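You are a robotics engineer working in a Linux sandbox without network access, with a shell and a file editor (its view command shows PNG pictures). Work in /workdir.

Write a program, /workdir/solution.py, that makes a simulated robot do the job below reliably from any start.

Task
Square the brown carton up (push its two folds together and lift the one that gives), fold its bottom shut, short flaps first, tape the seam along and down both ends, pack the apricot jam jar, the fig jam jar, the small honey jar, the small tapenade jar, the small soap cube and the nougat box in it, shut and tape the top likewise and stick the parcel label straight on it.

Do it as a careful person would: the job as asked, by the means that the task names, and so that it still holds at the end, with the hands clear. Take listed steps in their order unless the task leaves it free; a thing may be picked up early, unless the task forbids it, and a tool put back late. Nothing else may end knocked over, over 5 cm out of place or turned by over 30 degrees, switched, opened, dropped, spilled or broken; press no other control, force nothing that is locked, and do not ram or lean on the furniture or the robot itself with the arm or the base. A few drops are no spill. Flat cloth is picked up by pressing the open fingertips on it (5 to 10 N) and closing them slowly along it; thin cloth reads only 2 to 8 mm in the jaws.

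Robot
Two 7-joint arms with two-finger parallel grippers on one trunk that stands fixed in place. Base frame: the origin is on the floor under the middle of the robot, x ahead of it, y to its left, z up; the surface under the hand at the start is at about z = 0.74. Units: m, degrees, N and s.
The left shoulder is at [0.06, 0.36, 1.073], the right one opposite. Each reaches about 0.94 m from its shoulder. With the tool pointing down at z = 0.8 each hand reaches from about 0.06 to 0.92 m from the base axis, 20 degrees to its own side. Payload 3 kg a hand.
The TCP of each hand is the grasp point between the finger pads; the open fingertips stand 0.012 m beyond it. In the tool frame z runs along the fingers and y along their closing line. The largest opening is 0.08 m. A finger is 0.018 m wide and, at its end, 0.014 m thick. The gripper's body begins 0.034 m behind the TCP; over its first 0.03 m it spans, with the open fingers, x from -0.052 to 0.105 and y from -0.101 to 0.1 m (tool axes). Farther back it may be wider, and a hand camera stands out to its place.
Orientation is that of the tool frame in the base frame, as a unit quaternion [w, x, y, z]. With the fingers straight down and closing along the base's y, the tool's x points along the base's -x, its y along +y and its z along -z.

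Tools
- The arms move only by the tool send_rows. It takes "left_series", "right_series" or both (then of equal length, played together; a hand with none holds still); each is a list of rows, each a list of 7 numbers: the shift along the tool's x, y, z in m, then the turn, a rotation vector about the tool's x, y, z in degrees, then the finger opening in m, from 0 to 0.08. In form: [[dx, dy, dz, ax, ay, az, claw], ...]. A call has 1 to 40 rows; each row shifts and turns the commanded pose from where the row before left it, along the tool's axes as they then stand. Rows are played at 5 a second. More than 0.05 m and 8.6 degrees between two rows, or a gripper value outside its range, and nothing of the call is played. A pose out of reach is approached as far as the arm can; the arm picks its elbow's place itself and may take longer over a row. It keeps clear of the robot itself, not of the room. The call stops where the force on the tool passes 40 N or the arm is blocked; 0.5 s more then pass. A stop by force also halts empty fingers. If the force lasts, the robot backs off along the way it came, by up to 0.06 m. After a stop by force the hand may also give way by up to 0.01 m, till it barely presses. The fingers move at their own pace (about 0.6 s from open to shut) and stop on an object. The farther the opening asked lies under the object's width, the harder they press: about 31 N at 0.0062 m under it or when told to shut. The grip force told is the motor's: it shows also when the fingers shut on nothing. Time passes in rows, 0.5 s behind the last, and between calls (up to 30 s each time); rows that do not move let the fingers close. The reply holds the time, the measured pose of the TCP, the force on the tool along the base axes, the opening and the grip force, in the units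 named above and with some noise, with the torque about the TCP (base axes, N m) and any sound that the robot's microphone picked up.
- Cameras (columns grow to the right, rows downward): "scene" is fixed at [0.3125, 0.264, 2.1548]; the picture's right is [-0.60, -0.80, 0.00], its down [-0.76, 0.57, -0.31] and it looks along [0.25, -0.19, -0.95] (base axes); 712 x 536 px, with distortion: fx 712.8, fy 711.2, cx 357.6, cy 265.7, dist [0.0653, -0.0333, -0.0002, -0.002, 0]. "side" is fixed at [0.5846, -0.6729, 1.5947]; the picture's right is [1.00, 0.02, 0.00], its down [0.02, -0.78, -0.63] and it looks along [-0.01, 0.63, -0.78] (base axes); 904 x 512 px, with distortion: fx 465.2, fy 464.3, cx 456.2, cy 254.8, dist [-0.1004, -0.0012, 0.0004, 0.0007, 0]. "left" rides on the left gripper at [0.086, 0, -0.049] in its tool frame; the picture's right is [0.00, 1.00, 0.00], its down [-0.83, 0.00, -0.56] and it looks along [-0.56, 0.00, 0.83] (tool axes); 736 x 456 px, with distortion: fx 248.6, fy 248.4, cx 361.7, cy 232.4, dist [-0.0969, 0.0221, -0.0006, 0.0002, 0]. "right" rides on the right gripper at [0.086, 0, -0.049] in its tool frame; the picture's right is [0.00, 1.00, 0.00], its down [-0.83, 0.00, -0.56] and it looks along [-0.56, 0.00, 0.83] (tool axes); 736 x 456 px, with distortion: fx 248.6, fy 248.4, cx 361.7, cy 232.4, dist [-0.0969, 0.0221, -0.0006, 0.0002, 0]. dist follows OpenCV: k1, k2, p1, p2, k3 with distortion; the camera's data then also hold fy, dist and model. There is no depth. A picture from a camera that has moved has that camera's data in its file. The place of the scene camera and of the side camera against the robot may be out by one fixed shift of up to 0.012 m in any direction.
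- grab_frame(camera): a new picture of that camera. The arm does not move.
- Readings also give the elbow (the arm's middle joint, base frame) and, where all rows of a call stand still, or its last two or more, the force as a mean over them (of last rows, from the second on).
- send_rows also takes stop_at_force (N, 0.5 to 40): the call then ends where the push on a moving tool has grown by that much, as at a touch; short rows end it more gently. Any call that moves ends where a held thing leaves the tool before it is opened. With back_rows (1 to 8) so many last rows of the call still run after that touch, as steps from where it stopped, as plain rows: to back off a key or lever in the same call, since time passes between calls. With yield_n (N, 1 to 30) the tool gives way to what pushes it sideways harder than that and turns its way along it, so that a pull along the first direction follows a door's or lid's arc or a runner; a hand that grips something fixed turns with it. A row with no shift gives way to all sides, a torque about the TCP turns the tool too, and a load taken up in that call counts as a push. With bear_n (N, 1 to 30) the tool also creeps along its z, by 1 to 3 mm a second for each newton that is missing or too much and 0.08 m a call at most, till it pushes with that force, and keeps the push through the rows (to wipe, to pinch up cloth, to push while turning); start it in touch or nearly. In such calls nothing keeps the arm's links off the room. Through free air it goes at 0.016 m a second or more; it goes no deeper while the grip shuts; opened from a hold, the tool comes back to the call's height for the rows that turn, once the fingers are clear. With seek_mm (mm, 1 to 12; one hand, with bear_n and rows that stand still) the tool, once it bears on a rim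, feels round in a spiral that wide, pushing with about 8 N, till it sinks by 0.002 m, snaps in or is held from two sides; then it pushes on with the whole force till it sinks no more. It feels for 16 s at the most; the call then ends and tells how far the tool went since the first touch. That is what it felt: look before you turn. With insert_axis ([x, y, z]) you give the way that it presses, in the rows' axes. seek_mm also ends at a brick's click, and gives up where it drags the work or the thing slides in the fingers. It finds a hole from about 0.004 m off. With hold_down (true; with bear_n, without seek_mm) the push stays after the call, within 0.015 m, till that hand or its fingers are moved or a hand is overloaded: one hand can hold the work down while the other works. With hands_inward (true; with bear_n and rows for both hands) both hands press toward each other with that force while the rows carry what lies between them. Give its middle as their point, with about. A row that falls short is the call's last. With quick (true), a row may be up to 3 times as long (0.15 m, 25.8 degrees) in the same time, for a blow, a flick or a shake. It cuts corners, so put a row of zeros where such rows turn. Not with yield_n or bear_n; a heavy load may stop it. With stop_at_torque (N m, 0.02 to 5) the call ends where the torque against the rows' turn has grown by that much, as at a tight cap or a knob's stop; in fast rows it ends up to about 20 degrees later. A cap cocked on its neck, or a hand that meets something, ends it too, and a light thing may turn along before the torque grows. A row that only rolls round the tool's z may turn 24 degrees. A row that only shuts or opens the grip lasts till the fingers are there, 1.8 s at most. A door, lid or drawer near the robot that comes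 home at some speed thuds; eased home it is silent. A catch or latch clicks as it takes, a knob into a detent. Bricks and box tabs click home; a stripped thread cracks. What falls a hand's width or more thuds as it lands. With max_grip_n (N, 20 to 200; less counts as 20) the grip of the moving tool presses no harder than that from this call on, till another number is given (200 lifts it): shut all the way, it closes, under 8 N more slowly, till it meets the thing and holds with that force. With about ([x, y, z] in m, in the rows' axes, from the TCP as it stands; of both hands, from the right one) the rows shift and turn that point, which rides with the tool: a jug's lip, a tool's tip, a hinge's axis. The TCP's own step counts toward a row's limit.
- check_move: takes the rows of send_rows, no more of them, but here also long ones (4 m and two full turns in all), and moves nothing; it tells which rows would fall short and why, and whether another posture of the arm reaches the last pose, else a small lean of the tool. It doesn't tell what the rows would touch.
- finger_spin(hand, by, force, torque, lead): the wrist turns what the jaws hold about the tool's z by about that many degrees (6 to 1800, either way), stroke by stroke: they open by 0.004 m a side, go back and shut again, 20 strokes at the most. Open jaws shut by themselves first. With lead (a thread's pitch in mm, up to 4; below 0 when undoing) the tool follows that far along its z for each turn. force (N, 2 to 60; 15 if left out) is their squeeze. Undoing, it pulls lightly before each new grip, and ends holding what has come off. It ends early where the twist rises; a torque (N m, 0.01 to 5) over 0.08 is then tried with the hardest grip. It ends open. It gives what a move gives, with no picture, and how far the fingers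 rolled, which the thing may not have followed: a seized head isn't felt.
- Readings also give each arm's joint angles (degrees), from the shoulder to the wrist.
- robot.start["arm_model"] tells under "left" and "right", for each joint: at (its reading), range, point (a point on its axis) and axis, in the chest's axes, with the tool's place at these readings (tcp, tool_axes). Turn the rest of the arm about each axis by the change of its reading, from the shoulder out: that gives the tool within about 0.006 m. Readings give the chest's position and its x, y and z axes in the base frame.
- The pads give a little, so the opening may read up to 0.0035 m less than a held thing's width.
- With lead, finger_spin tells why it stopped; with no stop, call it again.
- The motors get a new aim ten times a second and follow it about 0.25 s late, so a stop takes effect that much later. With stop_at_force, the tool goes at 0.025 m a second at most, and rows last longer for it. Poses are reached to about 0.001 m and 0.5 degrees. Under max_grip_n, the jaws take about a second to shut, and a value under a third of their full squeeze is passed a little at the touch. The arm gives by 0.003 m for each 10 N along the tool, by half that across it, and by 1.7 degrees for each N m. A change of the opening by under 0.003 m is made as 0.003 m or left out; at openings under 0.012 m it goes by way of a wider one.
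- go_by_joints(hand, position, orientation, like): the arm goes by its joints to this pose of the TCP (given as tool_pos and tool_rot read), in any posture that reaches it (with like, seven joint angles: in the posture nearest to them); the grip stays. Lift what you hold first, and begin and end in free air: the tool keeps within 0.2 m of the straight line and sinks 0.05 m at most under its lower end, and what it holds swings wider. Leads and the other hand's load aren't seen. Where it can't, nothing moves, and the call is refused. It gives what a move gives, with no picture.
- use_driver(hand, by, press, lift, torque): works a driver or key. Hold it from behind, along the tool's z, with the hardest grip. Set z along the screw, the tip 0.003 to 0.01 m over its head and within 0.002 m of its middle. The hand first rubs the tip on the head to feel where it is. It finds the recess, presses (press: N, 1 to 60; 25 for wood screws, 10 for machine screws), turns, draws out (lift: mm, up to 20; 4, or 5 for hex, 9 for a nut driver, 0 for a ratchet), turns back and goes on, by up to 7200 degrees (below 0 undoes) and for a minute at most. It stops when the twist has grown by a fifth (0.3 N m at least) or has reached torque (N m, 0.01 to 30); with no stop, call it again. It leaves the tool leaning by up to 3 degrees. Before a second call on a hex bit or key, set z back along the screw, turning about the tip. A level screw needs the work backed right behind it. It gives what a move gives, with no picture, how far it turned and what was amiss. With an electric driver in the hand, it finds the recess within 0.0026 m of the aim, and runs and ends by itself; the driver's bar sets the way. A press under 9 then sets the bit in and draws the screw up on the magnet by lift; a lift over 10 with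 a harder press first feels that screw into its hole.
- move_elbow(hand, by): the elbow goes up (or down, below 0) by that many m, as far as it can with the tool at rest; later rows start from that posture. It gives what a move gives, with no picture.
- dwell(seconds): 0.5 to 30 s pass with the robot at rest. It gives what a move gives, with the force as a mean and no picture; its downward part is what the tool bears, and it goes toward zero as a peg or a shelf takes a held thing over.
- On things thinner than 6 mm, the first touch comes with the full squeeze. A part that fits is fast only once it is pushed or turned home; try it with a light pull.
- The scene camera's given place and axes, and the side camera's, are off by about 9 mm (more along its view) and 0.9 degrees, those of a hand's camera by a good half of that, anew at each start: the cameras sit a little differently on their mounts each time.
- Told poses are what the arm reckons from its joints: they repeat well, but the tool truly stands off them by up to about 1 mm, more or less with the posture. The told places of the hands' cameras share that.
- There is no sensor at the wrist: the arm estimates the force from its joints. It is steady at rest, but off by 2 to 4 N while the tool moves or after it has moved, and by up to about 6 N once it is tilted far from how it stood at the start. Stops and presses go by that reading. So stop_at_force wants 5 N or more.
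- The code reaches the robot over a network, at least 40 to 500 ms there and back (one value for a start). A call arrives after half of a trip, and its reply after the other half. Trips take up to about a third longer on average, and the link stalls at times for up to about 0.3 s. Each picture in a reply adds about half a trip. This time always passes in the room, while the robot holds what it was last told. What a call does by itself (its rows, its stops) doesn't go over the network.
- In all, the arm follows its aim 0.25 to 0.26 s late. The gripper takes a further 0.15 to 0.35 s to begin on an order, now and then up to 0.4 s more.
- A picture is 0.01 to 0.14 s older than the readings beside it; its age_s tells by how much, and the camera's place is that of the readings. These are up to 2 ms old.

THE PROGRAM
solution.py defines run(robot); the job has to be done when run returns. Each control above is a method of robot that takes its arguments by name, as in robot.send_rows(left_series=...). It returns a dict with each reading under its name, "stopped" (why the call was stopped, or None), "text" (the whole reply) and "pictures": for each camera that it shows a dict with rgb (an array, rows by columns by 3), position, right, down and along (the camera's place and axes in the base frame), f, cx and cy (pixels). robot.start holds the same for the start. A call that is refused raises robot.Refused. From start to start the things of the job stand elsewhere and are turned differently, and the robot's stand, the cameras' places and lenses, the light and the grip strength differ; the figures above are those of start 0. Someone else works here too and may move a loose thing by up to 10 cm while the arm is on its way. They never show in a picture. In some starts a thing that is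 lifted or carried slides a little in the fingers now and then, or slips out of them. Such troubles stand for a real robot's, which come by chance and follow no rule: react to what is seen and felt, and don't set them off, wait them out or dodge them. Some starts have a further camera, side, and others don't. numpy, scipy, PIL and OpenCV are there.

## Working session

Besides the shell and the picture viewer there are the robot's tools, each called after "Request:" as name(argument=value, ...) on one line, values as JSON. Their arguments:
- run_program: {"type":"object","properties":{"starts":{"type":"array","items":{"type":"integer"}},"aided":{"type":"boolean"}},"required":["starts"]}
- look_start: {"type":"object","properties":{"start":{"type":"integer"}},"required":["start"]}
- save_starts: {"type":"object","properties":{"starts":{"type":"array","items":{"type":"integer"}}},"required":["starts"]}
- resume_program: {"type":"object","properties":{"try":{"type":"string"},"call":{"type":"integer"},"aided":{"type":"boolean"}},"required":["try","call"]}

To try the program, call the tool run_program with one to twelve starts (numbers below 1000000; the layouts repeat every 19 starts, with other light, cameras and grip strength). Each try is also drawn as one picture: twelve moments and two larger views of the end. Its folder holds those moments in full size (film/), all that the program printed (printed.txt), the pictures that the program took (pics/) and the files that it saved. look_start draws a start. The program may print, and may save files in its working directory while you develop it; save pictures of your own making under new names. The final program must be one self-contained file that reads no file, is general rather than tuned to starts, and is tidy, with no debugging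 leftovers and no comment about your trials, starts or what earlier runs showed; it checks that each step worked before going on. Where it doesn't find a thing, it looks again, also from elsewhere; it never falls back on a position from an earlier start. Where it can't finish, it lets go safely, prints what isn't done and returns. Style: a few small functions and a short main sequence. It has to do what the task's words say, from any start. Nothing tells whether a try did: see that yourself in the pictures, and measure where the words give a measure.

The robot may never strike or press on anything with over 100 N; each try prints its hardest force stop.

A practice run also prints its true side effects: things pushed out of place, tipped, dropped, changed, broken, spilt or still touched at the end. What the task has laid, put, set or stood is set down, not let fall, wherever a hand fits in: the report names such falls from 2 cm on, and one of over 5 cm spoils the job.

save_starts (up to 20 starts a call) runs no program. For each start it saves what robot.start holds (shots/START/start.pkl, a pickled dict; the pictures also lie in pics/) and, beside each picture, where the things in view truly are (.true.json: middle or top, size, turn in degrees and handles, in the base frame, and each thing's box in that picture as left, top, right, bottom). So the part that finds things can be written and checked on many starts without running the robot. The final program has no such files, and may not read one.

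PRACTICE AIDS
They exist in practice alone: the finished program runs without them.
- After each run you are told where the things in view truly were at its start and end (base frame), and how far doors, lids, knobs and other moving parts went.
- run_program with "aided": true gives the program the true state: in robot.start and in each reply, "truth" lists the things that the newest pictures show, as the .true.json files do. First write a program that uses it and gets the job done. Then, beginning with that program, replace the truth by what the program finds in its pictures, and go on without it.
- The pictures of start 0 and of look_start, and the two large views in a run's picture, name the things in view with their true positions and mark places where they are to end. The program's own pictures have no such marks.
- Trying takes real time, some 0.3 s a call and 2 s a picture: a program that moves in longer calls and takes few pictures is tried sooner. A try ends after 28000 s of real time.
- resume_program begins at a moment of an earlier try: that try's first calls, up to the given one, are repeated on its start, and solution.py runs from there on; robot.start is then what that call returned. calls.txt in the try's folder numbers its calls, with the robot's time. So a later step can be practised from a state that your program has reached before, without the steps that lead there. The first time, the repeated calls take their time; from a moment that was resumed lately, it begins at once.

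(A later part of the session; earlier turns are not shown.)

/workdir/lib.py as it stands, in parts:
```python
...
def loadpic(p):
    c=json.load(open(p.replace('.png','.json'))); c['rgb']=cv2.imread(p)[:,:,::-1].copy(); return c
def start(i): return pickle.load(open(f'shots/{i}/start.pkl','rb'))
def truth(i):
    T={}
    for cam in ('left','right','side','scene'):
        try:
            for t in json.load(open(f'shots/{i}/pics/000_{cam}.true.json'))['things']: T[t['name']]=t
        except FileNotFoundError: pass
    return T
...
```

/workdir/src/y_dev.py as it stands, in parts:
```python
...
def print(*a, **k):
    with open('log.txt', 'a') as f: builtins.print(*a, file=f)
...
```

```bash
cd /workdir && cat src/y_dev.py && cat lib.py kin.py
```

```text
# ================= development harness
import builtins
def print(*a, **k):
    with open('log.txt', 'a') as f: builtins.print(*a, file=f)
np.set_printoptions(precision=4, suppress=True, linewidth=200)
V = vec
class Spy:
    def __init__(s, robot): s.r = robot; s.n = CALL0; s.start = robot.start; s.Refused = robot.Refused; s.truth = {}; s.all = {}; s.take(robot.start)
    def take(s, rep):
        if rep.get('truth'): s.truth = {t['name']: t for t in rep['truth']}; s.all.update(s.truth)
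        notes = [l for l in rep.get('text','').split('\n') if ': [' not in l and '_width' not in l and '_grasp' not in l and not l.startswith(('clock','stop'))]
        if notes and 'left_tool_pos' in rep and s.n > CALL0: print('  NOTE', s.n, notes)
        if rep.get('stopped'): print('  STOP', s.n, rep['stopped'][:70])
        return rep
    def __getattr__(s, k):
        def call(**kw):
            s.n += 1; return s.take(getattr(s.r, k)(**kw))
        return call
def f0(v, k=1): return ','.join('%.0f' % x for x in np.asarray(v)*k)
def state():
    T = A.robot.truth; c = T.get('brown carton', {}); i = T.get('brown carton inside', {})
    a = {''.join(w[0] for w in k.split()[2:4]).upper(): t['now'] for k, t in T.items() if 'now' in t}
    w = [180-v if k=='BW' else v for k,v in a.items() if k[1]=='W']
    return ('th %.0f ' % w[0] if w else '') + ' '.join('%s:%.0f' % kv for kv in sorted(a.items()) if kv[0][1]!='W' and abs(kv[1])>1.5) + (f" in {f0(i['top'],1000)} y{i['yaw']:.0f}" if i else '') + (f" t{c['tilt']}" if c else '')
def dbg(tag='', q=False, hands='lr'):
    r = A.reading
    print(f'#{A.robot.n}', tag, *[f"|{h[0]} {f0(A.pose(h)[0],1000)} e {f0(A.lag(h),1000)} F {f0(r[h+'_force'])}" + (f" w {1000*r[h+'_width']:.1f}" if r[h+'_grasp_force']>3 else '') + (f" q {f0(r[h+'_joint angles'])}" if q else '') for h in HANDS if h[0] in hands], '|', state())
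def dump(word='carton'):
    for k,t in A.robot.truth.items():
        if word in k: print('  ', k.replace('brown carton',''), t.get('centre',t.get('top')), t.get('pivot',''), t.get('now',''), t.get('yaw',''), t.get('tilt',''))
import json
def eyes_snap(tag, *cams):
    T = {}
    for c in cams:
        p = A.look(c); T.update(A.robot.truth)
        with open('looks.jsonl', 'a') as f:
            f.write(json.dumps(dict(tag=tag, cam=c, call=A.robot.n, position=list(map(float,p['position'])), truth=A.robot.truth,
                   pose=[A.pose(h)[0].tolist()+A.pose(h)[1].ravel().tolist()+[A.width(h)] for h in HANDS]))+'\n')
    A.robot.truth = T
    return T
def true_thing(name, tag, *cams):
    T = eyes_snap(tag, *cams)
    T = A.robot.all
    return V(*T[name]['centre'][:2], T[name]['yaw'])
def true_box(guess, top, tag, hands=HANDS):
    A.park({h: V(guess.x-0.02, guess.y, TABLE+top+0.17)+0.2*SIDES[h] for h in hands})
    T = eyes_snap(tag, *hands, *([] if len(hands)>1 else ['scene'])); t = T.get('brown carton inside'); base = round(guess.yaw/90)*90
    if t: b = Box(t['top'][0], t['top'][1], (t['yaw']-base+90)%180-90+base, guess.height)
    else:
        b = Box(*T['brown carton']['centre'][:2], (T['brown carton']['yaw']-base+90)%180-90+base, guess.height)
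        s = np.sign((V(*T['brown carton back wall']['centre']) - b.at()) @ b.across)
        b = Box(*b.at(0, s*HALF_WIDE)[:2], b.yaw, b.height)
    dbg((tag, f0(b[:2],1000), round(b.yaw), 'off', f0(V(*b[:2])-guess[:2],1000)),0,'')
    return b
def true_flat(tag):
    t = eyes_snap(tag, 'left', 'right').get('brown carton inside') or A.robot.all['brown carton inside']; y = t['yaw']
    return V(*(V(*t['top']) + turn(Z, y) @ V(0.07, 0.042, 0))[:2], y)
ENDS=[(10,28),(0,14)]
def st_calib(a):
    a.home(); eyes_snap('cal','left','right')
    for x,y,z,yaw,tilt in ((0.58,0.36,1.0,60,0),(0.66,0.3,0.98,0,34),(0.58,0.24,1.0,-60,0),(0.52,0.36,0.98,0,0)):
        a.move({h:(V(x,y*s[1],z),turn(Z,yaw*s[1])@lean(-X,-tilt,-1)) for h,s in SIDES.items()}); eyes_snap('cal','left','right')
    a.park({h:V(0.58,0.16*s[1],1.04) for h,s in SIDES.items()})
def st_square(a):
    flat=true_flat('flat'); T=a.robot.all; g=T['green tape gun']
    things=np.array([(*T[k.name]['centre'][:2],0.06) for k in GOODS]+[(*(V(*g['centre'])+turn(Z,g['yaw'])@V(u,v,0))[:2],r) for u,v,r in ((0.035,0.0075,0.06),(-0.06,-0.017,0.02),(-0.12,-0.017,0.02))])
    place=free_place(flat,things,np.linspace(0.56,0.73-0.17*abs(cos(flat[2])),8)); print(flat,place)
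    if np.linalg.norm(place-flat[:2])>0.012:
        a.home(); drag_flat(a,flat,place); a.park({h:V(0.54,place[1],1.04)+0.2*s for h,s in SIDES.items()}); flat=true_flat('flat'); print(flat)
    place=free_place(V(0.57,(flat[1]-0.01)/2,-90),things,[0.57]); print(place); y0=float(np.clip(place[1]-0.02,-0.08,0.01))
    slide_flat(a,flat,place); x,y=square_up(a,place)
    a.park({h:V(x-0.04,y,1.06)+0.2*s for h,s in SIDES.items()})
    c=true_thing('brown carton','tube','left','right'); dbg(('tube',c,x,y),0,'')
    a.home('left')
    stand_up(a, V(c[0]-0.119,c[1],0.885), ON_FLAPS, (0.6+HALF_WIDE,y0))
    return Box(0.6,y0,90,ON_FLAPS)
def st_bottom(a,box):
    place=box[:2]
    box=true_box(box,0.235,'b_open')
    bend_pair(a, box, box.along, 0, 112, [(75,75)]*2, 1)
    box=true_box(box,0.235,'b_short'); a.home('left')
    return st_bottom2(a,swing_round(a, box, (0.61,place[1])))
def st_bottom2(a,box):
    box=true_box(box,0.235,'b_swung')
    bend_pair(a, box, box.across, 0, -58, [(5,5)]*2)
    box=true_box(box,0.235,'b_spread')
    fold_long_flaps(a, box); st_tape(a,box)
    return true_box(box,ON_FLAPS,'b_taped')
def st_tape(a,box):
    box=true_box(box,box.height,'held',['right'])
    a.home('right'); gun=true_thing('green tape gun','gun_far','right')
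    a.go('right',V(gun[0],gun[1],0.94),down(gun[2])); gun=true_thing('green tape gun','gun','right')
    held=take_gun(a, gun); run_tape(a, box); put_gun_back(a,*held)
def st_flip(a,box,y0):
    tip_over(a, box, (0.62,y0)); a.park({h:V(0.5,y0,1.1)+0.2*s for h,s in SIDES.items()}); eyes_snap('on_end','left','right'); dump('left top flap'); dump('right top flap')
    a.home('left')
    stand_up(a, V(0.62-ON_FLAPS,y0,TABLE+0.2045), ON_BOTTOM, (0.57+HALF_LONG,y0))
    return true_box(Box(0.57,y0,0,ON_BOTTOM),0.168,'t_open')
def over_ends(a,box):
    a.move({'left':(box.at(-0.15,0.15,0.17),down(0)), 'right':(box.at(0.1,-0.15,0.17),down(90))})
def st_spread(a,box):
    bend_pair(a, box, box.across, 0, -148, [(0,5)]*2)
    box=true_box(box,0.168,'t_long'); over_ends(a,box)
    bend_pair(a, box, -box.along, 0, -100, ENDS)
    return true_box(box,0.168,'t_spread')
def st_pack(a,box):
    a.home('right')
    for g in GOODS:
        t=a.robot.all[g.name]['centre']
        a.go('left',V(t[0]-0.03,t[1],0.96),down(0),0.08); at=true_thing(g.name,'good_far','left'); pack(a, box, g, at)
        a.go('left',box.at(-0.01,0,0.16),down(0),0.08); T=eyes_snap('packed','left'); t=T.get(g.name); print(g.name, t and (f0(V(*t['centre'])-box.at(),1000),t['yaw'],t['tilt']))
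    return true_box(box,0.168,'t_packed')
def st_top(a,box):
    over_ends(a,box); bend_pair(a, box, -box.along, -50, 116, ENDS)
    box=true_box(box,0.168,'t_short')
    bend_pair(a, box, box.across, -80, 0, [(35,35)]*2)
    box=true_box(box,0.168,'t_raised')
    fold_long_flaps(a, box); st_tape(a,box)
    return true_box(box,ON_BOTTOM,'t_taped')
def st_label(a,box):
    a.home(); t=true_thing('parcel label','label_far','right')
    a.go('right',V(t[0]-0.03,t[1],0.96),down(0)); t=true_thing('parcel label','label','right')+V(0,0,90)
    take_label(a,t); lay_label(a,box); box=true_box(box,ON_BOTTOM,'laid'); a.home('left'); press_label(a,box)
    true_box(box,ON_BOTTOM,'done'); dump('label')
def whole(a):
    st_calib(a); box=st_square(a); y0=box.y
    rest(a,st_bottom(a,box),y0)
def rest(a,box,y0):
    box=st_flip(a,box,y0); box=st_spread(a,box); box=st_pack(a,box); box=st_top(a,box); st_label(a,box)
def run(robot):
    global A
    A = Arms(Spy(robot))
    try: experiment(A)
    except (Failed, robot.Refused) as e:
        print('FAILED', e); dbg('abort', 1); eyes_snap('abort', 'scene', 'left', 'right')
import pickle, cv2, numpy as np, json
def proj(c,P):
    P=np.asarray(P,float); d=P-np.array(c['position'])
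    z=d@np.array(c['along']); x=d@np.array(c['right'])/z; y=d@np.array(c['down'])/z
    k1,k2,p1,p2,k3=c.get('dist',[0]*5); r2=x*x+y*y; g=1+k1*r2+k2*r2*r2+k3*r2**3
    xd=x*g+2*p1*x*y+p2*(r2+2*x*x); yd=y*g+p1*(r2+2*y*y)+2*p2*x*y
    return np.stack([c['cx']+c['f']*xd,c['cy']+c.get('fy',c['f'])*yd],-1)
def ray(c,uv):
    K=np.array([[c['f'],0,c['cx']],[0,c.get('fy',c['f']),c['cy']],[0,0,1]])
    n=cv2.undistortPointsIter(np.array(uv,float).reshape(-1,1,2),K,np.array(c['dist'],float),None,None,(3,50,1e-9)).reshape(-1,2)
    return n[:,:1]*np.array(c['right'])+n[:,1:]*np.array(c['down'])+np.array(c['along'])
def onz(c,uv,z):
    r=ray(c,uv); p=np.array(c['position']); return p+r*((z-p[2])/r[:,2:])
def top(c,z,x0=0.3,x1=1.1,y0=-0.65,y1=0.65,s=0.002):
    xs=np.arange(x1,x0,-s); ys=np.arange(y1,y0,-s)
    X,Y=np.meshgrid(xs,ys,indexing='ij')
    uv=proj(c,np.stack([X,Y,X*0+z],-1)).astype(np.float32)
    return cv2.remap(c['rgb'],uv[...,0],uv[...,1],cv2.INTER_CUBIC)
def loadpic(p):
    c=json.load(open(p.replace('.png','.json'))); c['rgb']=cv2.imread(p)[:,:,::-1].copy(); return c
def start(i): return pickle.load(open(f'shots/{i}/start.pkl','rb'))
def truth(i):
    T={}
    for cam in ('left','right','side','scene'):
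        try:
            for t in json.load(open(f'shots/{i}/pics/000_{cam}.true.json'))['things']: T[t['name']]=t
        except FileNotFoundError: pass
    return T
def grid(ims,n):
    ims=list(ims)
    while len(ims)%n: ims.append(ims[0]*0)
    return np.vstack([np.hstack(ims[k:k+n]) for k in range(0,len(ims),n)])
def tri(obs):
    A=np.zeros((3,3));b=np.zeros(3)
    for c,uv in obs:
        r=ray(c,uv)[0]; r/=np.linalg.norm(r); M=np.eye(3)-np.outer(r,r); A+=M; b+=M@np.array(c['position'])
    p=np.linalg.solve(A,b); return p,[float(np.round(np.linalg.norm(proj(c,p)-uv),1)) for c,uv in obs]
np.set_printoptions(precision=4, suppress=True, linewidth=200)
import numpy as np, pickle
from base import *
_m = pickle.load(open('shots/0/start.pkl','rb'))['arm_model']
CH = V(0,0,1.073)
def _rod(a, t):
    K = np.array([[0,-a[2],a[1]],[a[2],0,-a[0]],[-a[1],a[0],0]]); return np.eye(3)+np.sin(t)*K+(1-np.cos(t))*K@K
def fk(h, q):
    m = _m[h]; R = np.eye(3); t = CH.copy(); ax=[]; pt=[]
    for i in range(7):
        a = unit(m['axis'][i]); p = np.array(m['point'][i]); ax.append(R@a); pt.append(R@p+t)
        Ri = _rod(a, np.radians(q[i]-m['at'][i])); t = t + R@(p-Ri@p); R = R@Ri
    return R@np.array(m['tcp'])+t, R@np.array(m['tool_axes']).T, np.array(ax), np.array(pt)
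def ik(h, p, R, q0, it=60, centre=0.05):
    lim = np.array(_m[h]['range']); q = np.array(q0, float); mid = lim.mean(1); half=(lim[:,1]-lim[:,0])/2
    for k in range(it):
        P, Q, ax, pt = fk(h, q)
        e = np.r_[p-P, 0.3*Rot.from_matrix(R@Q.T).as_rotvec()]
        J = np.vstack([np.cross(ax, P-pt).T, 0.3*ax.T])
        Ji = J.T@np.linalg.inv(J@J.T+1e-4*np.eye(6))
        s=(q-mid)/half
        dq = Ji@e + (np.eye(7)-Ji@J)@(-centre*(s**5*4+0.2*s))*(k<it-8)
        dq *= min(1, 0.3/np.abs(dq).max()); q = np.clip(q+np.degrees(dq), lim[:,0], lim[:,1])
    return q, np.linalg.norm(e)
def margin(h,q):
    lim = np.array(_m[h]['range']); return np.minimum(q-lim[:,0], lim[:,1]-q).min()
def postures(h,p,R,n=20):
    lim = np.array(_m[h]['range']); rng=np.random.default_rng(0); out=[]
    for i in range(n):
        q0=rng.uniform(lim[:,0],lim[:,1]); q0[:3]=rng.uniform(-50,50,3)
        q,e=ik(h,p,R,q0,150)
        if e<2e-3 and all(np.abs(q-o).max()>25 for o in out): out.append(q)
    for q in out: print(h, q.round(), 'margin %.0f'%margin(h,q), 'elbow', fk(h,q)[3][3].round(2))
    return out
```

```bash
cd /workdir && ls runs/056_start15 runs/056_start15/film; ./L 170 runs/056_start15 | grep -n -A40 "nougat\|small soap" | head -90
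```

```text
runs/056_start15:
calls.txt
film
film.png
log.txt
looks.jsonl
pics
printed.txt
solution.py

runs/056_start15/film:
00_0s.png
01_23s.png
02_64s.png
03_91s.png
04_138s.png
05_178s.png
06_244s.png
07_305s.png
08_425s.png
09_530s.png
10_686s.png
11_721s.png
105:small soap cube ('0,-29,-73', -92.0, 0)
106-#242 got |l 511,401,784 e 0,1,-1 F -1,1,-2 | BT:-68 FB:90 FT:-78 LT:-50 in 576,13,747 y-2 t90
107-#244 in |l 578,50,810 e 0,2,2 F -2,0,-1 | th 89 BB:90 FB:90 FT:-78 LB:90 RB:90 in 576,13,747 y-2 t90
108-#246 out |l 578,52,932 e 1,3,2 F -2,0,-2 | th 89 BT:-68 FT:-78 LT:-50 RT:-50 in 576,13,747 y-2 t90
109:nougat box ('2,443,-73', -87.0, 0)
110-#250 posture left |l 556,213,1078 e 0,0,0 F -0,1,-1 q 19,-5,-3,124,-0,62,17 | th 89 BT:-68 FT:-78 LT:-50 RT:-50 in 576,13,747 y-2 t90
111-#252 ('t_packed', '576,13', -2, 'off', '0,0') | th 89 BT:-68 FT:-78 LT:-50 RT:-50 in 576,13,747 y-2 t90
112-#255 bent |l 509,15,836 e 0,-0,2 F 1,1,2 q 31,24,4,128,-78,16,106 |r 641,11,836 e -1,-0,2 F -1,2,5 q -5,63,52,78,-39,72,-128 | th 89 LB:90 LT:112 RB:90 RT:112 in 576,13,7
113-#256 let go |l 498,16,960 e -1,1,0 F -1,0,-1 |r 651,10,962 e -1,-1,-1 F -2,-1,-2 | th 89 BT:-68 FT:-78 LT:57 RT:57 in 576,13,747 y-2 t90
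114-#258 posture right |r 556,-187,1078 e 0,0,0 F -1,-0,-2 q 15,-4,4,122,0,62,19 | th 89 BT:-68 FT:-78 LT:57 RT:57 in 576,13,747 y-2 t90
115-#260 ('t_short', '576,13', -2, 'off', '0,0') | th 89 BT:-68 FT:-78 LT:57 RT:57 in 576,13,747 y-2 t90
116-#262 bent |l 579,100,902 e 0,0,1 F -0,-0,-2 q 21,18,0,124,57,40,-117 |r 572,-73,901 e -1,1,0 F -1,-1,-0 q 18,18,7,125,58,34,-112 | th 89 BB:90 LT:57 RT:57 in 576,13,747 y
117-#263 let go |l 581,159,937 e 0,-0,1 F 0,-1,-2 |r 571,-133,936 e -0,1,-0 F -2,1,-2 | th 89 BB:90 BT:-24 FT:-28 LT:57 RT:57 in 576,13,747 y-2 t90
118-#266 ('t_raised', '576,13', -2, 'off', '0,0') | th 89 BT:-24 FT:-28 LT:57 RT:57 in 576,13,747 y-2 t90
119-#268 held |l 576,26,850 e 0,0,2 F -1,0,1 q 25,28,7,118,32,28,91 |r 601,-117,876 e -1,1,-0 F -1,-1,-1 q -10,32,20,120,82,59,33 | th 89 BB:90 BT:-24 FB:90 FT:-28 LT:89 RT:8
120-#269 right |l 576,26,850 e -0,0,2 F -0,0,1 |r 604,-35,871 e -1,2,2 F -1,-1,1 | th 89 BB:90 BT:59 FB:90 FT:-28 LT:89 RT:89 in 576,13,747 y-2 t90
121-#272 left |l 532,55,872 e -0,0,2 F -0,-1,1 q 22,19,8,129,56,29,-111 |r 604,-34,870 e -1,2,2 F 1,-3,2 q -2,35,22,115,88,53,34 | th 89 BT:59 FT:58 LT:88 RT:88 in 576,13,747
122-#273 both |l 533,52,857 e 0,0,4 F -0,0,4 |r 604,-29,853 e -1,2,2 F -0,-3,4 | th 89 BT:86 FT:83 LT:89 RT:89 in 576,13,747 y-2 t90
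123-#274 swung |l 539,23,853 e 1,2,4 F 0,3,5 q 31,26,13,125,84,-3,-91 |r 603,-29,851 e -1,2,0 F -2,-2,2 q -1,38,22,114,89,52,32 | th 89 BT:90 FT:90 LT:90 RT:90 in 576,13,747 
124-#275 rest |l 539,23,853 e 1,2,4 F 1,1,5 |r 601,-136,958 e 0,2,0 F -1,-1,-1 | th 89 BT:90 FT:90 LB:90 LT:90 RT:90 in 576,13,747 y-2 t90
125-#278 ('held', '576,13', -2, 'off', '0,0') | th 89 BT:90 FT:90 LB:90 LT:90 RT:90 in 576,13,747 y-2 t90
126-#285 gun |l 538,23,852 e 1,1,4 F 0,1,6 |r 562,-187,770 e -1,0,0 F -1,-1,-1 w 22.1 | th 89 BT:90 FT:90 LT:90 RT:90 in 576,13,747 y-2 t90
127-#286 gun up |r 563,-186,799 e 0,1,-0 F -3,-1,-5 w 21.9 | th 89 BT:90 FT:90 LT:90 RT:90 in 576,13,747 y-2 t90
128-#289 ('roll', '131,-42', '-11,14,-0') | th 89 BT:90 FT:90 LT:90 RT:90 in 576,13,747 y-2 t90
129-#290 ('roll', '125,-42', '3,10,4') | th 89 BT:90 FT:90 LT:90 RT:90 in 576,13,747 y-2 t90
130-#291 ('roll', '113,-42', '18,7,-2') | th 89 BT:90 FT:90 LT:90 RT:90 in 576,13,747 y-2 t90
131-#292 ('roll', '110,-42', '44,11,-8') | th 89 BT:90 FT:90 LT:90 RT:90 in 576,13,747 y-2 t90
132-#293 ('roll', '109,-42', '47,6,-13') | th 89 BT:90 FT:90 LT:90 RT:90 in 576,13,747 y-2 t90
133-#294 ('roll', '108,-42', '51,8,-7') | th 89 BT:90 FT:90 LT:90 RT:90 in 576,13,747 y-2 t90
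134-#295 ('roll', '107,-42', '59,7,-11') | th 89 BT:90 FT:90 LT:90 RT:90 in 576,13,747 y-2 t90
135-#296 ('roll', '107,-2', '40,13,-3') | th 89 BT:90 FT:90 LT:90 RT:90 in 576,13,747 y-2 t90
136-#297 ('roll', '101,14', '-9,13,4') | th 89 BT:90 FT:90 LT:90 RT:90 in 576,13,747 y-2 t90
137-#298 ('roll', '93,11', '-14,14,15') | th 89 BT:90 FT:90 LT:90 RT:90 in 576,13,747 y-2 t90
138-#299 ('roll', '93,10', '-18,18,24') | th 89 BT:90 FT:90 LT:90 RT:90 in 576,13,747 y-2 t90
139-#300 ('roll', '93,9', '-23,14,32') | th 89 BT:90 FT:90 LT:90 RT:90 in 576,13,747 y-2 t90
140-#301 ('roll', '36,9', '-17,19,30') | th 89 BT:90 FT:90 LT:90 RT:90 in 576,13,747 y-2 t90
141-#302 flank |l 558,72,852 e -0,-0,3 F -2,-1,3 |r 662,12,1034 e 0,2,2 F 0,-3,3 w 21.9 | th 89 BT:90 FB:90 FT:90 LT:90 RT:90 in 576,13,747 y-2 t90
142-#304 ('roll', '-95,8', '21,19,14') | th 89 BT:90 FB:90 FT:90 LT:90 RT:90 in 576,13,747 y-2 t90
143-#305 ('roll', '-126,-5', '-4,8,-3') | th 89 BT:90 FB:90 FT:90 LT:90 RT:90 in 576,13,747 y-2 t90
144-#306 ('roll', '-117,-5', '-4,21,-9') | th 89 BT:90 FB:90 FT:90 LT:90 RT:90 in 576,13,747 y-2 t90
145-#307 ('roll', '-114,-5', '-11,16,-9') | th 89 BT:90 FB:90 FT:90 LT:90 RT:90 in 576,13,747 y-2 t90
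146-#308 ('roll', '-113,-5', '-20,19,-21') | th 89 BT:90 FB:90 FT:90 LT:90 RT:90 in 576,13,747 y-2 t90
147-#309 ('roll', '-112,-5', '-21,15,-17') | th 89 BT:90 FB:90 FT:90 LT:90 RT:90 in 576,13,747 y-2 t90
148-#310 ('roll', '-111,-5', '-23,13,-18') | th 89 BT:90 FB:90 FT:90 LT:90 RT:90 in 576,13,747 y-2 t90
149-#311 ('roll', '-110,-5', '-24,19,-13') | th 89 BT:90 FB:90 FT:90 LT:90 RT:90 in 576,13,747 y-2 t90
```

```bash
cd /workdir && python - <<'E'
import json
for l in open('runs/056_start15/looks.jsonl'):
    d=json.loads(l); t=d['truth'].get('nougat box')
    print(d['call'],d['tag'],d['cam'], t and (t['centre'],t['yaw'],t['tilt']))
E
ls runs/056_start15/pics | head -5; cat runs/056_start15/pics/$(ls runs/056_start15/pics | grep json | head -1)
```

```text
2 cal left ([0.511, 0.4, 0.765], -86.0, 0)
3 cal right ([0.511, 0.4, 0.765], -86.0, 0)
5 cal left ([0.511, 0.4, 0.765], -86.0, 0)
6 cal right ([0.511, 0.4, 0.765], -86.0, 0)
8 cal left ([0.511, 0.4, 0.765], -86.0, 0)
9 cal right ([0.511, 0.4, 0.765], -86.0, 0)
11 cal left ([0.511, 0.4, 0.765], -86.0, 0)
12 cal right ([0.511, 0.4, 0.765], -86.0, 0)
14 cal left ([0.511, 0.4, 0.765], -86.0, 0)
15 cal right ([0.511, 0.4, 0.765], -86.0, 0)
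17 flat left ([0.511, 0.4, 0.765], -86.0, 0)
18 flat right ([0.511, 0.4, 0.765], -86.0, 0)
25 flat left ([0.511, 0.4, 0.765], -86.0, 0)
26 flat right ([0.511, 0.4, 0.765], -86.0, 0)
44 tube left ([0.511, 0.4, 0.765], -86.0, 0)
45 tube right ([0.511, 0.4, 0.765], -86.0, 0)
55 b_open left ([0.511, 0.4, 0.765], -86.0, 0)
56 b_open right ([0.511, 0.4, 0.765], -86.0, 0)
61 b_short left ([0.511, 0.4, 0.765], -86.0, 0)
62 b_short right ([0.511, 0.4, 0.765], -86.0, 0)
70 b_swung left ([0.511, 0.4, 0.765], -86.0, 0)
71 b_swung right ([0.511, 0.4, 0.765], -86.0, 0)
77 b_spread left ([0.511, 0.4, 0.765], -86.0, 0)
78 b_spread right ([0.511, 0.4, 0.765], -86.0, 0)
89 held right ([0.511, 0.4, 0.765], -86.0, 0)
90 held scene ([0.511, 0.4, 0.765], -86.0, 0)
92 gun_far right ([0.511, 0.4, 0.765], -86.0, 0)
94 gun right ([0.511, 0.4, 0.765], -86.0, 0)
131 b_taped left ([0.511, 0.4, 0.765], -86.0, 0)
132 b_taped right ([0.511, 0.4, 0.765], -86.0, 0)
143 on_end left ([0.511, 0.4, 0.765], -86.0, 0)
144 on_end right ([0.511, 0.4, 0.765], -86.0, 0)
154 t_open left ([0.511, 0.4, 0.765], -86.0, 0)
155 t_open right ([0.511, 0.4, 0.765], -86.0, 0)
160 t_long left ([0.511, 0.4, 0.765], -86.0, 0)
161 t_long right ([0.511, 0.4, 0.765], -86.0, 0)
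168 t_spread left ([0.511, 0.4, 0.765], -86.0, 0)
169 t_spread right ([0.511, 0.4, 0.765], -86.0, 0)
172 good_far left ([0.511, 0.4, 0.765], -86.0, 0)
174 good_near left ([0.511, 0.4, 0.765], -86.0, 0)
183 packed left ([0.511, 0.4, 0.765], -86.0, 0)
185 good_far left ([0.511, 0.4, 0.765], -86.0, 0)
187 good_near left ([0.511, 0.4, 0.765], -86.0, 0)
196 packed left ([0.511, 0.4, 0.765], -86.0, 0)
198 good_far left ([0.511, 0.4, 0.765], -86.0, 0)
200 good_near left ([0.511, 0.4, 0.765], -86.0, 0)
209 packed left ([0.511, 0.4, 0.765], -86.0, 0)
211 good_far left ([0.511, 0.4, 0.765], -86.0, 0)
213 good_near left ([0.511, 0.4, 0.765], -86.0, 0)
222 packed left ([0.511, 0.4, 0.765], -86.0, 0)
224 good_far left ([0.511, 0.4, 0.765], -86.0, 0)
226 good_near left ([0.511, 0.4, 0.765], -86.0, 0)
235 packed left ([0.511, 0.4, 0.765], -86.0, 0)
237 good_far left ([0.511, 0.4, 0.765], -86.0, 0)
239 good_near left ([0.511, 0.4, 0.765], -86.0, 0)
248 packed left ([0.578, 0.456, 0.765], -87.0, 0)
251 t_packed left ([0.578, 0.456, 0.765], -87.0, 0)
252 t_packed right ([0.578, 0.456, 0.765], -87.0, 0)
259 t_short left ([0.578, 0.456, 0.765], -87.0, 0)
260 t_short right ([0.578, 0.456, 0.765], -87.0, 0)
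265 t_raised left ([0.578, 0.456, 0.765], -87.0, 0)
266 t_raised right ([0.578, 0.456, 0.765], -87.0, 0)
277 held right ([0.578, 0.456, 0.765], -87.0, 0)
278 held scene ([0.578, 0.456, 0.765], -87.0, 0)
280 gun_far right ([0.578, 0.456, 0.765], -87.0, 0)
282 gun right ([0.578, 0.456, 0.765], -87.0, 0)
322 t_taped left ([0.578, 0.456, 0.765], -87.0, 0)
323 t_taped right ([0.578, 0.456, 0.765], -87.0, 0)
325 label_far right ([0.578, 0.456, 0.765], -87.0, 0)
327 label right ([0.578, 0.456, 0.765], -87.0, 0)
329 label_near right ([0.578, 0.456, 0.765], -87.0, 0)
331 abort scene ([0.578, 0.456, 0.765], -87.0, 0)
332 abort left ([0.578, 0.456, 0.765], -87.0, 0)
333 abort right ([0.578, 0.456, 0.765], -87.0, 0)
000_left.json
000_left.png
000_right.json
000_right.png
000_scene.json
{"position": [0.3122, 0.4617, 1.0569], "right": [0.0006, 1.0, -0.0002], "down": [0.8271, -0.0004, 0.562], "along": [0.562, -0.0005, -0.8271], "f": 248.6, "cx": 361.7, "cy": 232.4, "fy": 248.4, "dist": [-0.0969, 0.0221, -0.0006, 0.0002, 0], "model": "radial", "age_s": 0.014}
```

```bash
cd /workdir && cat base.py | head -40; python - <<'E'
from lib import *
for i in range(19):
    T=truth(i); l=T.get('parcel label'); g=T.get('green tape gun')
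    print(i, l and (l['centre'],l['yaw']), g and (g['centre'],g['yaw']), [ (k,T[k].get('centre')) for k in T if 'tray' in k])
print(T.keys())
print(start(0)['arm_model']['right']['range'])
E
./L 200 runs/056_start6 | tail -12; ./L 200 runs/056_start15 | tail -8
```

```text
import numpy as np, cv2, json, pickle
from scipy.spatial.transform import Rotation as Rot
import builtins
def print(*a, **k):
    with open('log.txt', 'a') as f: builtins.print(*a, file=f)
np.set_printoptions(precision=4, suppress=True, linewidth=200)
X, Y, Z = np.eye(3)
CALL0 = 0
def unit(v):
    v = np.asarray(v, float); return v / np.linalg.norm(v)
def turn(axis, deg): return Rot.from_rotvec(unit(axis) * np.radians(deg)).as_matrix()
def frame(z, x):
    z = unit(z); x = unit(np.asarray(x, float) - np.dot(x, z) * z)
    return np.column_stack([x, np.cross(z, x), z])
def down(yaw=0): return turn(Z, yaw) @ np.diag([-1., 1, -1])
def quat(R):
    q = Rot.from_matrix(R).as_quat(); return [float(q[3]), float(q[0]), float(q[1]), float(q[2])]
def mat(q): return Rot.from_quat([q[1], q[2], q[3], q[0]]).as_matrix()
def V(*a): return np.array(a, float)
class Abort(Exception): pass
def run(robot):
    try: main(robot)
    except Abort: pass
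class Bot:
    def __init__(s, robot):
        s.r = robot; s.last = robot.start; s.aim = {}; s.claw = {}; s.truth = {}
        s.take(robot.start)
        for h in ('left', 'right'):
            s.sync(h); s.claw[h] = s.last[h + '_width'] if s.last[h+'_grasp_force']<5 else 0.0
            s.claw[h]=min(0.08,max(0,s.claw[h]))
    def take(s, rep):
        s.n = getattr(s,'n',CALL0-1) + 1
        if 'left_tool_pos' in rep: s.last = rep
        if rep.get('truth'): s.truth = {}
        for t in rep.get('truth', []) or []: s.truth[t['name']] = t
        return rep
    def pose(s, h): return np.array(s.last[h + '_tool_pos']), mat(s.last[h + '_tool_rot'])
    def force(s, h): return np.array(s.last[h + '_force'])
    def sync(s, h): s.aim[h] = s.pose(h)
    def move(s, left=None, right=None, v=0.04, w=8.0, **kw):
0 ([0.62, -0.454, 0.815], -99.0) None []
1 ([0.74, -0.507, 0.815], -87.0) ([0.664, -0.318, 0.769], 1.0) []
2 ([0.714, -0.402, 0.815], -87.0) None []
3 ([0.689, -0.509, 0.815], -92.0) None []
4 ([0.67, -0.513, 0.815], -89.0) ([0.674, -0.336, 0.769], -4.0) [('goods tray', [0.742, 0.325, 0.748])]
5 ([0.733, -0.415, 0.815], -88.0) None []
6 ([0.653, -0.568, 0.815], -73.0) None [('goods tray', [0.707, 0.191, 0.748])]
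7 ([0.714, -0.51, 0.815], -90.0) None []
8 ([0.689, -0.404, 0.815], -97.0) ([0.635, -0.243, 0.769], 4.0) [('goods tray', [0.621, 0.429, 0.748])]
9 ([0.612, -0.463, 0.815], -83.0) None [('goods tray', [0.606, 0.357, 0.748])]
10 ([0.637, -0.414, 0.815], -82.0) None [('goods tray', [0.71, 0.383, 0.748])]
11 ([0.674, -0.517, 0.815], -78.0) ([0.648, -0.298, 0.769], 0.0) []
12 ([0.636, -0.512, 0.815], -83.0) ([0.581, -0.331, 0.769], -2.0) [('goods tray', [0.698, 0.22, 0.748])]
13 ([0.64, -0.364, 0.815], -76.0) ([0.619, -0.202, 0.769], -2.0) [('goods tray', [0.722, 0.449, 0.748])]
14 ([0.715, -0.356, 0.815], -107.0) ([0.648, -0.176, 0.769], -10.0) []
15 ([0.6, -0.363, 0.815], -86.0) ([0.605, -0.169, 0.769], 11.0) [('goods tray', [0.593, 0.446, 0.748])]
16 ([0.598, -0.456, 0.815], -100.0) ([0.622, -0.283, 0.769], -3.0) []
17 ([0.664, -0.419, 0.815], -75.0) ([0.665, -0.246, 0.769], -4.0) []
18 ([0.659, -0.562, 0.815], -84.0) ([0.59, -0.378, 0.769], 8.0) [('goods tray', [0.665, 0.204, 0.748])]
dict_keys(['brown carton', 'apricot jam jar', 'brown carton inside', 'fig jam jar', 'small honey jar', 'small tapenade jar', 'small soap cube', 'nougat box', 'parcel label', 'goods tray', 'brown carton back bottom flap', 'brown carton right bottom flap', 'brown carton back wall', 'brown carton front bottom flap', 'brown carton left bottom flap', 'green tape gun'])
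[[-164.0, 164.0], [-99.0, 99.0], [-164.0, 164.0], [6.0, 174.0], [-164.0, 164.0], [-33.0, 179.0], [-209.0, 119.0]]
#302 ('roll', '-113,-5', '-12,-0,-17') | th 90 BT:90 FB:90 FT:90 LT:90 RT:90 in 576,-79,747 y0 t90
#303 ('roll', '-112,-5', '-23,0,-26') | th 90 BT:90 FB:90 FT:90 LT:90 RT:90 in 576,-79,747 y0 t90
#304 ('roll', '-111,-42', '-35,4,-33') | th 90 BT:90 FB:90 FT:90 LT:90 RT:90 in 576,-79,747 y0 t90
 NOTE 305 ['heard: snap']
#305 ('roll', '-112,-42', '-35,-1,-15') | th 90 BT:90 FB:90 FT:90 LT:90 RT:90 in 576,-79,747 y0 t90
#306 ('roll', '-181,30', '16,-12,2') | th 90 BT:90 FB:90 FT:90 LT:90 RT:90 in 576,-79,747 y0 t90
#315 ('t_taped', '576,-79', 0, 'off', '0,0') | th 90 BT:90 FT:90 LT:90 RT:90 in 576,-79,747 y0 t90
#323 pinched |r 610,-581,835 e 1,0,-0 F 1,-1,1 w .4 q -93,66,58,135,-18,-17,-154 | th 90 FT:90 LT:90 in 576,-79,747 y0 t90
#326 over |r 568,-52,957 e -0,-0,-1 F 2,-1,-0 w .4 q 43,25,5,112,111,-33,-165 | th 90 BT:90 FT:90 LT:90 RT:90 in 576,-79,747 y0 t90
 NOTE 329 ['right hand out of reach, approached as far as the arm can: row 5 (row 5: joint 5, 6 at its end (1 is at the shoulder); short by .008 m and 4.0 degrees)']
FAILED a pose was out of reach
#329 abort |l 476,246,1065 e 0,0,0 F -0,-1,1 q 0,-20,14,140,6,59,11 |r 504,-97,1006 e 0,0,0 F 2,2,1 q 90,21,-53,112,164,-33,-198 | th 90 BT:90 FT:90 LB:90 LT:90 RT:90 in 575,-79,747 y0 t90
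#312 ('roll', '-108,-42', '-17,20,-18') | th 89 BT:90 FB:90 FT:90 LT:90 RT:90 in 576,13,747 y-2 t90
 NOTE 313 ['heard: snap']
#313 ('roll', '-109,-42', '-26,25,-15') | th 89 BT:90 FB:90 FT:90 LT:90 RT:90 in 576,13,747 y-2 t90
#314 ('roll', '-178,30', '13,21,4') | th 89 BT:90 FB:90 FT:90 LT:90 RT:90 in 576,13,747 y-2 t90
#323 ('t_taped', '576,13', -2, 'off', '0,0') | th 89 BT:90 FT:90 LT:90 RT:90 in 576,13,747 y-2 t90
 NOTE 330 ['right hand out of reach, approached as far as the arm can: row 5 (row 5: joint 2, 5 at its end (1 is at the shoulder); short by .011 m and 1.0 degrees)']
FAILED a pose was out of reach
#330 abort |l 450,281,1080 e -1,1,0 F -2,0,-2 q 10,-27,2,144,1,62,11 |r 547,-367,842 e 0,0,0 F -4,-2,-1 q -108,99,64,150,-164,47,-28 | th 89 BB:90 BT:90 FT:90 LT:90 in 576,13,747 y-2 t90
```

View /workdir/runs/056_start6/film.png

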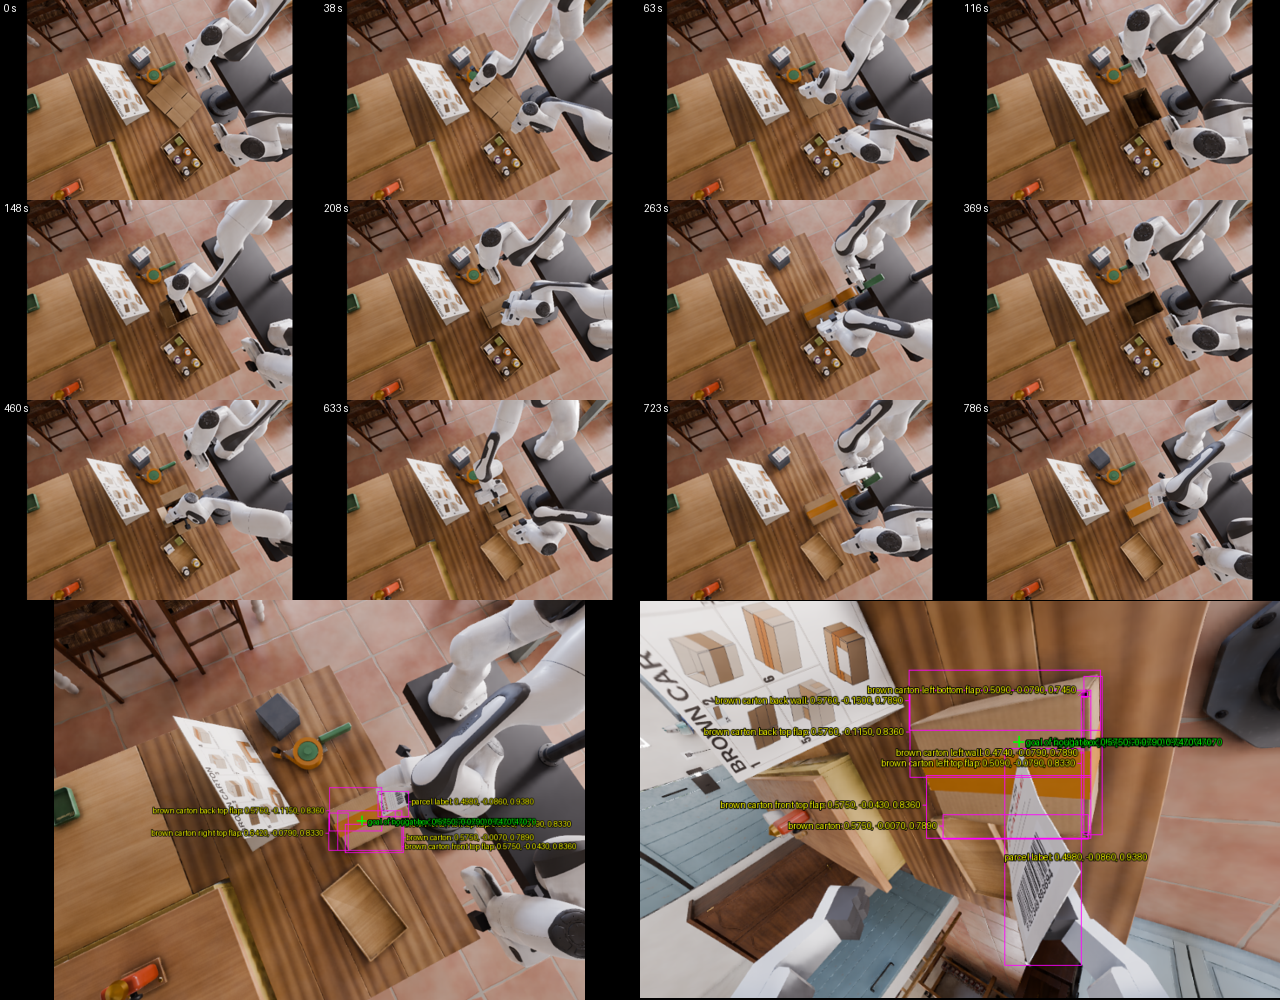

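```bash
cd /workdir && tail -30 runs/056_start6/calls.txt | cut -c1-150; ls runs/056_start6/pics | tail -16; cat crop.py mont.py
```

```text
303 713.4 s send_rows
304 715.2 s send_rows
305 718.2 s send_rows
306 720.6 s send_rows
307 723.0 s send_rows
308 731.8 s send_rows
309 734.0 s send_rows
310 735.9 s send_rows
311 737.9 s send_rows
312 740.1 s send_rows
313 743.5 s send_rows
314 743.8 s grab_frame
315 744.3 s grab_frame
316 746.7 s send_rows
317 747.0 s grab_frame
318 750.0 s send_rows
319 750.3 s grab_frame
320 756.9 s send_rows
321 757.2 s grab_frame
322 759.2 s send_rows
323 761.7 s send_rows
324 766.1 s send_rows
325 766.4 s grab_frame
326 772.8 s send_rows
327 780.8 s send_rows
328 782.1 s send_rows
329 784.4 s send_rows
330 784.7 s grab_frame
331 785.2 s grab_frame
332 785.7 s grab_frame
362_right.json
362_right.png
364_right.json
364_right.png
366_right.json
366_right.png
368_right.json
368_right.png
373_right.json
373_right.png
378_scene.json
378_scene.png
379_left.json
379_left.png
380_right.json
380_right.png
import sys
from lib import *
# crop.py out ncols size  file:u,v,r ...
out,n,S=sys.argv[1],int(sys.argv[2]),int(sys.argv[3]); o=[]
for a in sys.argv[4:]:
    f,q=a.split(':'); q=[float(x) for x in q.split(',')]
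    c=loadpic(f)
    if len(q)==4:
        u,v=proj(c,q[:3]); r=q[3]*c['f']/np.dot(np.array(q[:3])-c['position'],c['along'])
    else: u,v,r=q
    k=S/2/r; M=np.array([[k,0,S/2-k*u],[0,k,S/2-k*v]])
    im=cv2.warpAffine(c['rgb'][:,:,::-1],M,(S,S),flags=cv2.INTER_CUBIC)
    im=(255*(im/255.)**0.7).astype(np.uint8)
    cv2.putText(im,f.split('/')[-1][:-4],(5,18),0,0.6,(0,255,0),2); o.append(im)
cv2.imwrite(out,grid(o,n))
import sys,glob
from lib import *
# usage: mont.py out ncols scale files...
out,n,sc=sys.argv[1],int(sys.argv[2]),float(sys.argv[3])
ims=[]
for f in sys.argv[4:]:
    im=cv2.imread(f); 
    ims.append((f,im))
h=int(456*sc); w=int(736*sc); o=[]
for f,im in ims:
    k=min(h/im.shape[0],w/im.shape[1]); im=cv2.resize(im,None,fx=k,fy=k,interpolation=cv2.INTER_AREA if k<1 else cv2.INTER_CUBIC)
    c=np.zeros((h,w,3),np.uint8); c[:im.shape[0],:im.shape[1]]=im[:h,:w]
    cv2.putText(c,f.split('/')[-1][:-4],(5,18),0,0.6,(0,255,0),2); o.append(c)
cv2.imwrite(out,grid(o,n))
```

```bash
cd /workdir && P=runs/056_start6/pics; python mont.py v/m.png 2 1.0 $P/362_right.png $P/366_right.png $P/368_right.png $P/373_right.png; grep -n "pinched\|over" runs/056_start6/log.txt | tail -3
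```

```text
77:#144 pinched |l 449,280,1081 e -1,-0,1 F 0,-0,1 q 10,-27,1,144,1,62,11 |r 478,-80,944 e -1,-0,0 F 2,-1,2 w 2.7 q -58,-32,111,149,-118,56,89 | th 90 BB:90 RB:90 in 601,-79,843 y-85 t90
161:#323 pinched |r 610,-581,835 e 1,0,-0 F 1,-1,1 w 0.4 q -93,66,58,135,-18,-17,-154 | th 90 FT:90 LT:90 in 576,-79,747 y0 t90
162:#326 over |r 568,-52,957 e -0,-0,-1 F 2,-1,-0 w 0.4 q 43,25,5,112,111,-33,-165 | th 90 BT:90 FT:90 LT:90 RT:90 in 576,-79,747 y0 t90
```

View /workdir/v/m.png

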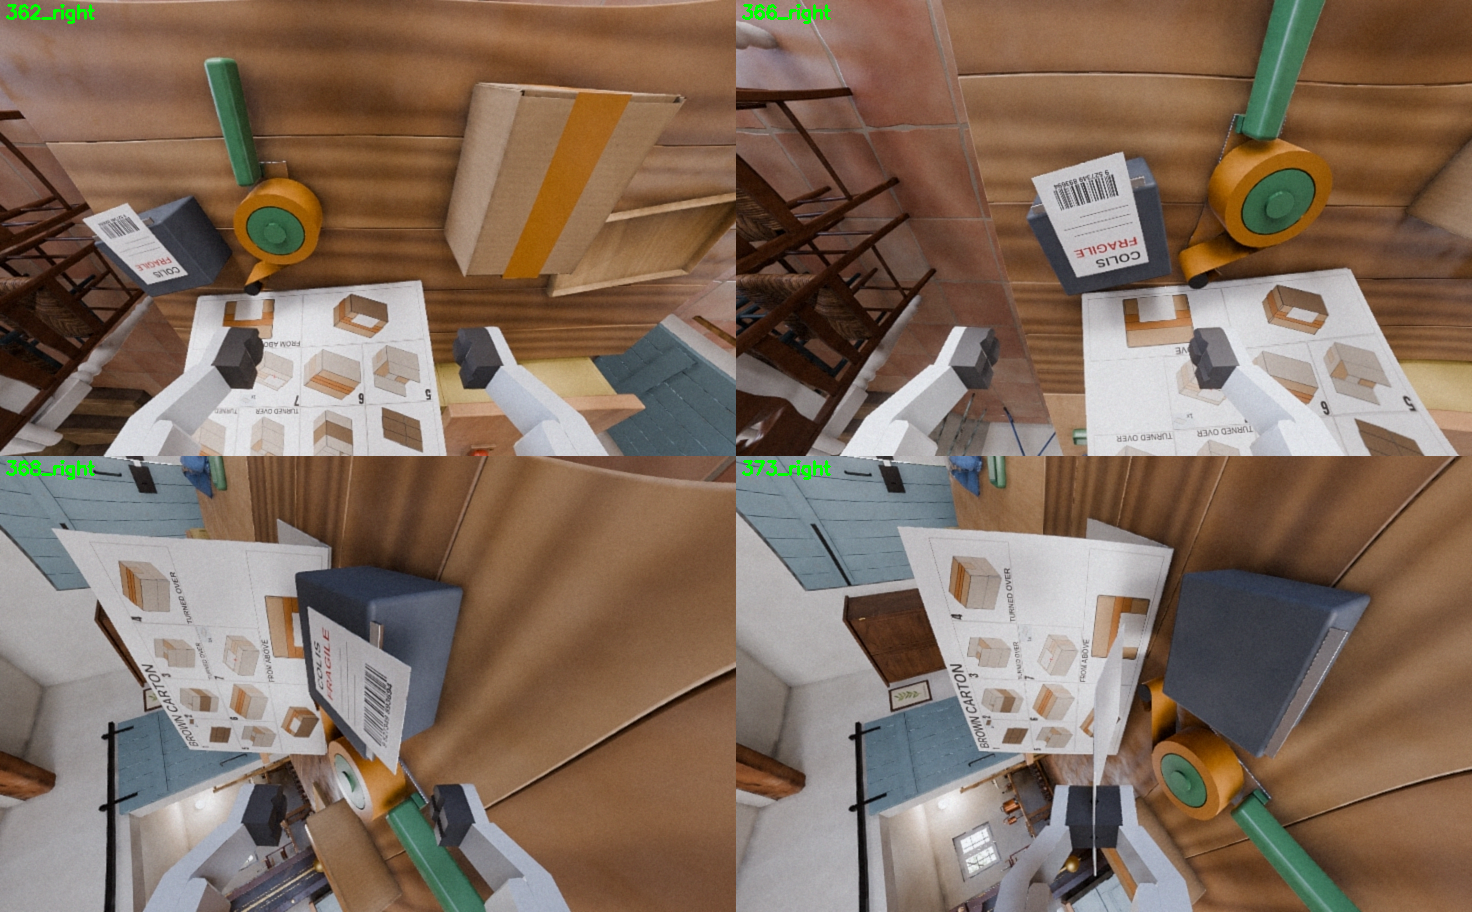

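```bash
cd /workdir && P=runs/056_start6/pics; python - <<'E'
from lib import *
c=loadpic('runs/056_start6/pics/366_right.png')
im=c['rgb'][:,:,::-1]
a=cv2.resize(im[265:456,330:680],None,fx=4,fy=4,interpolation=cv2.INTER_CUBIC)[::-1,::-1]
cv2.imwrite('v/m.png',a)
E
```

```text
(no output)
```

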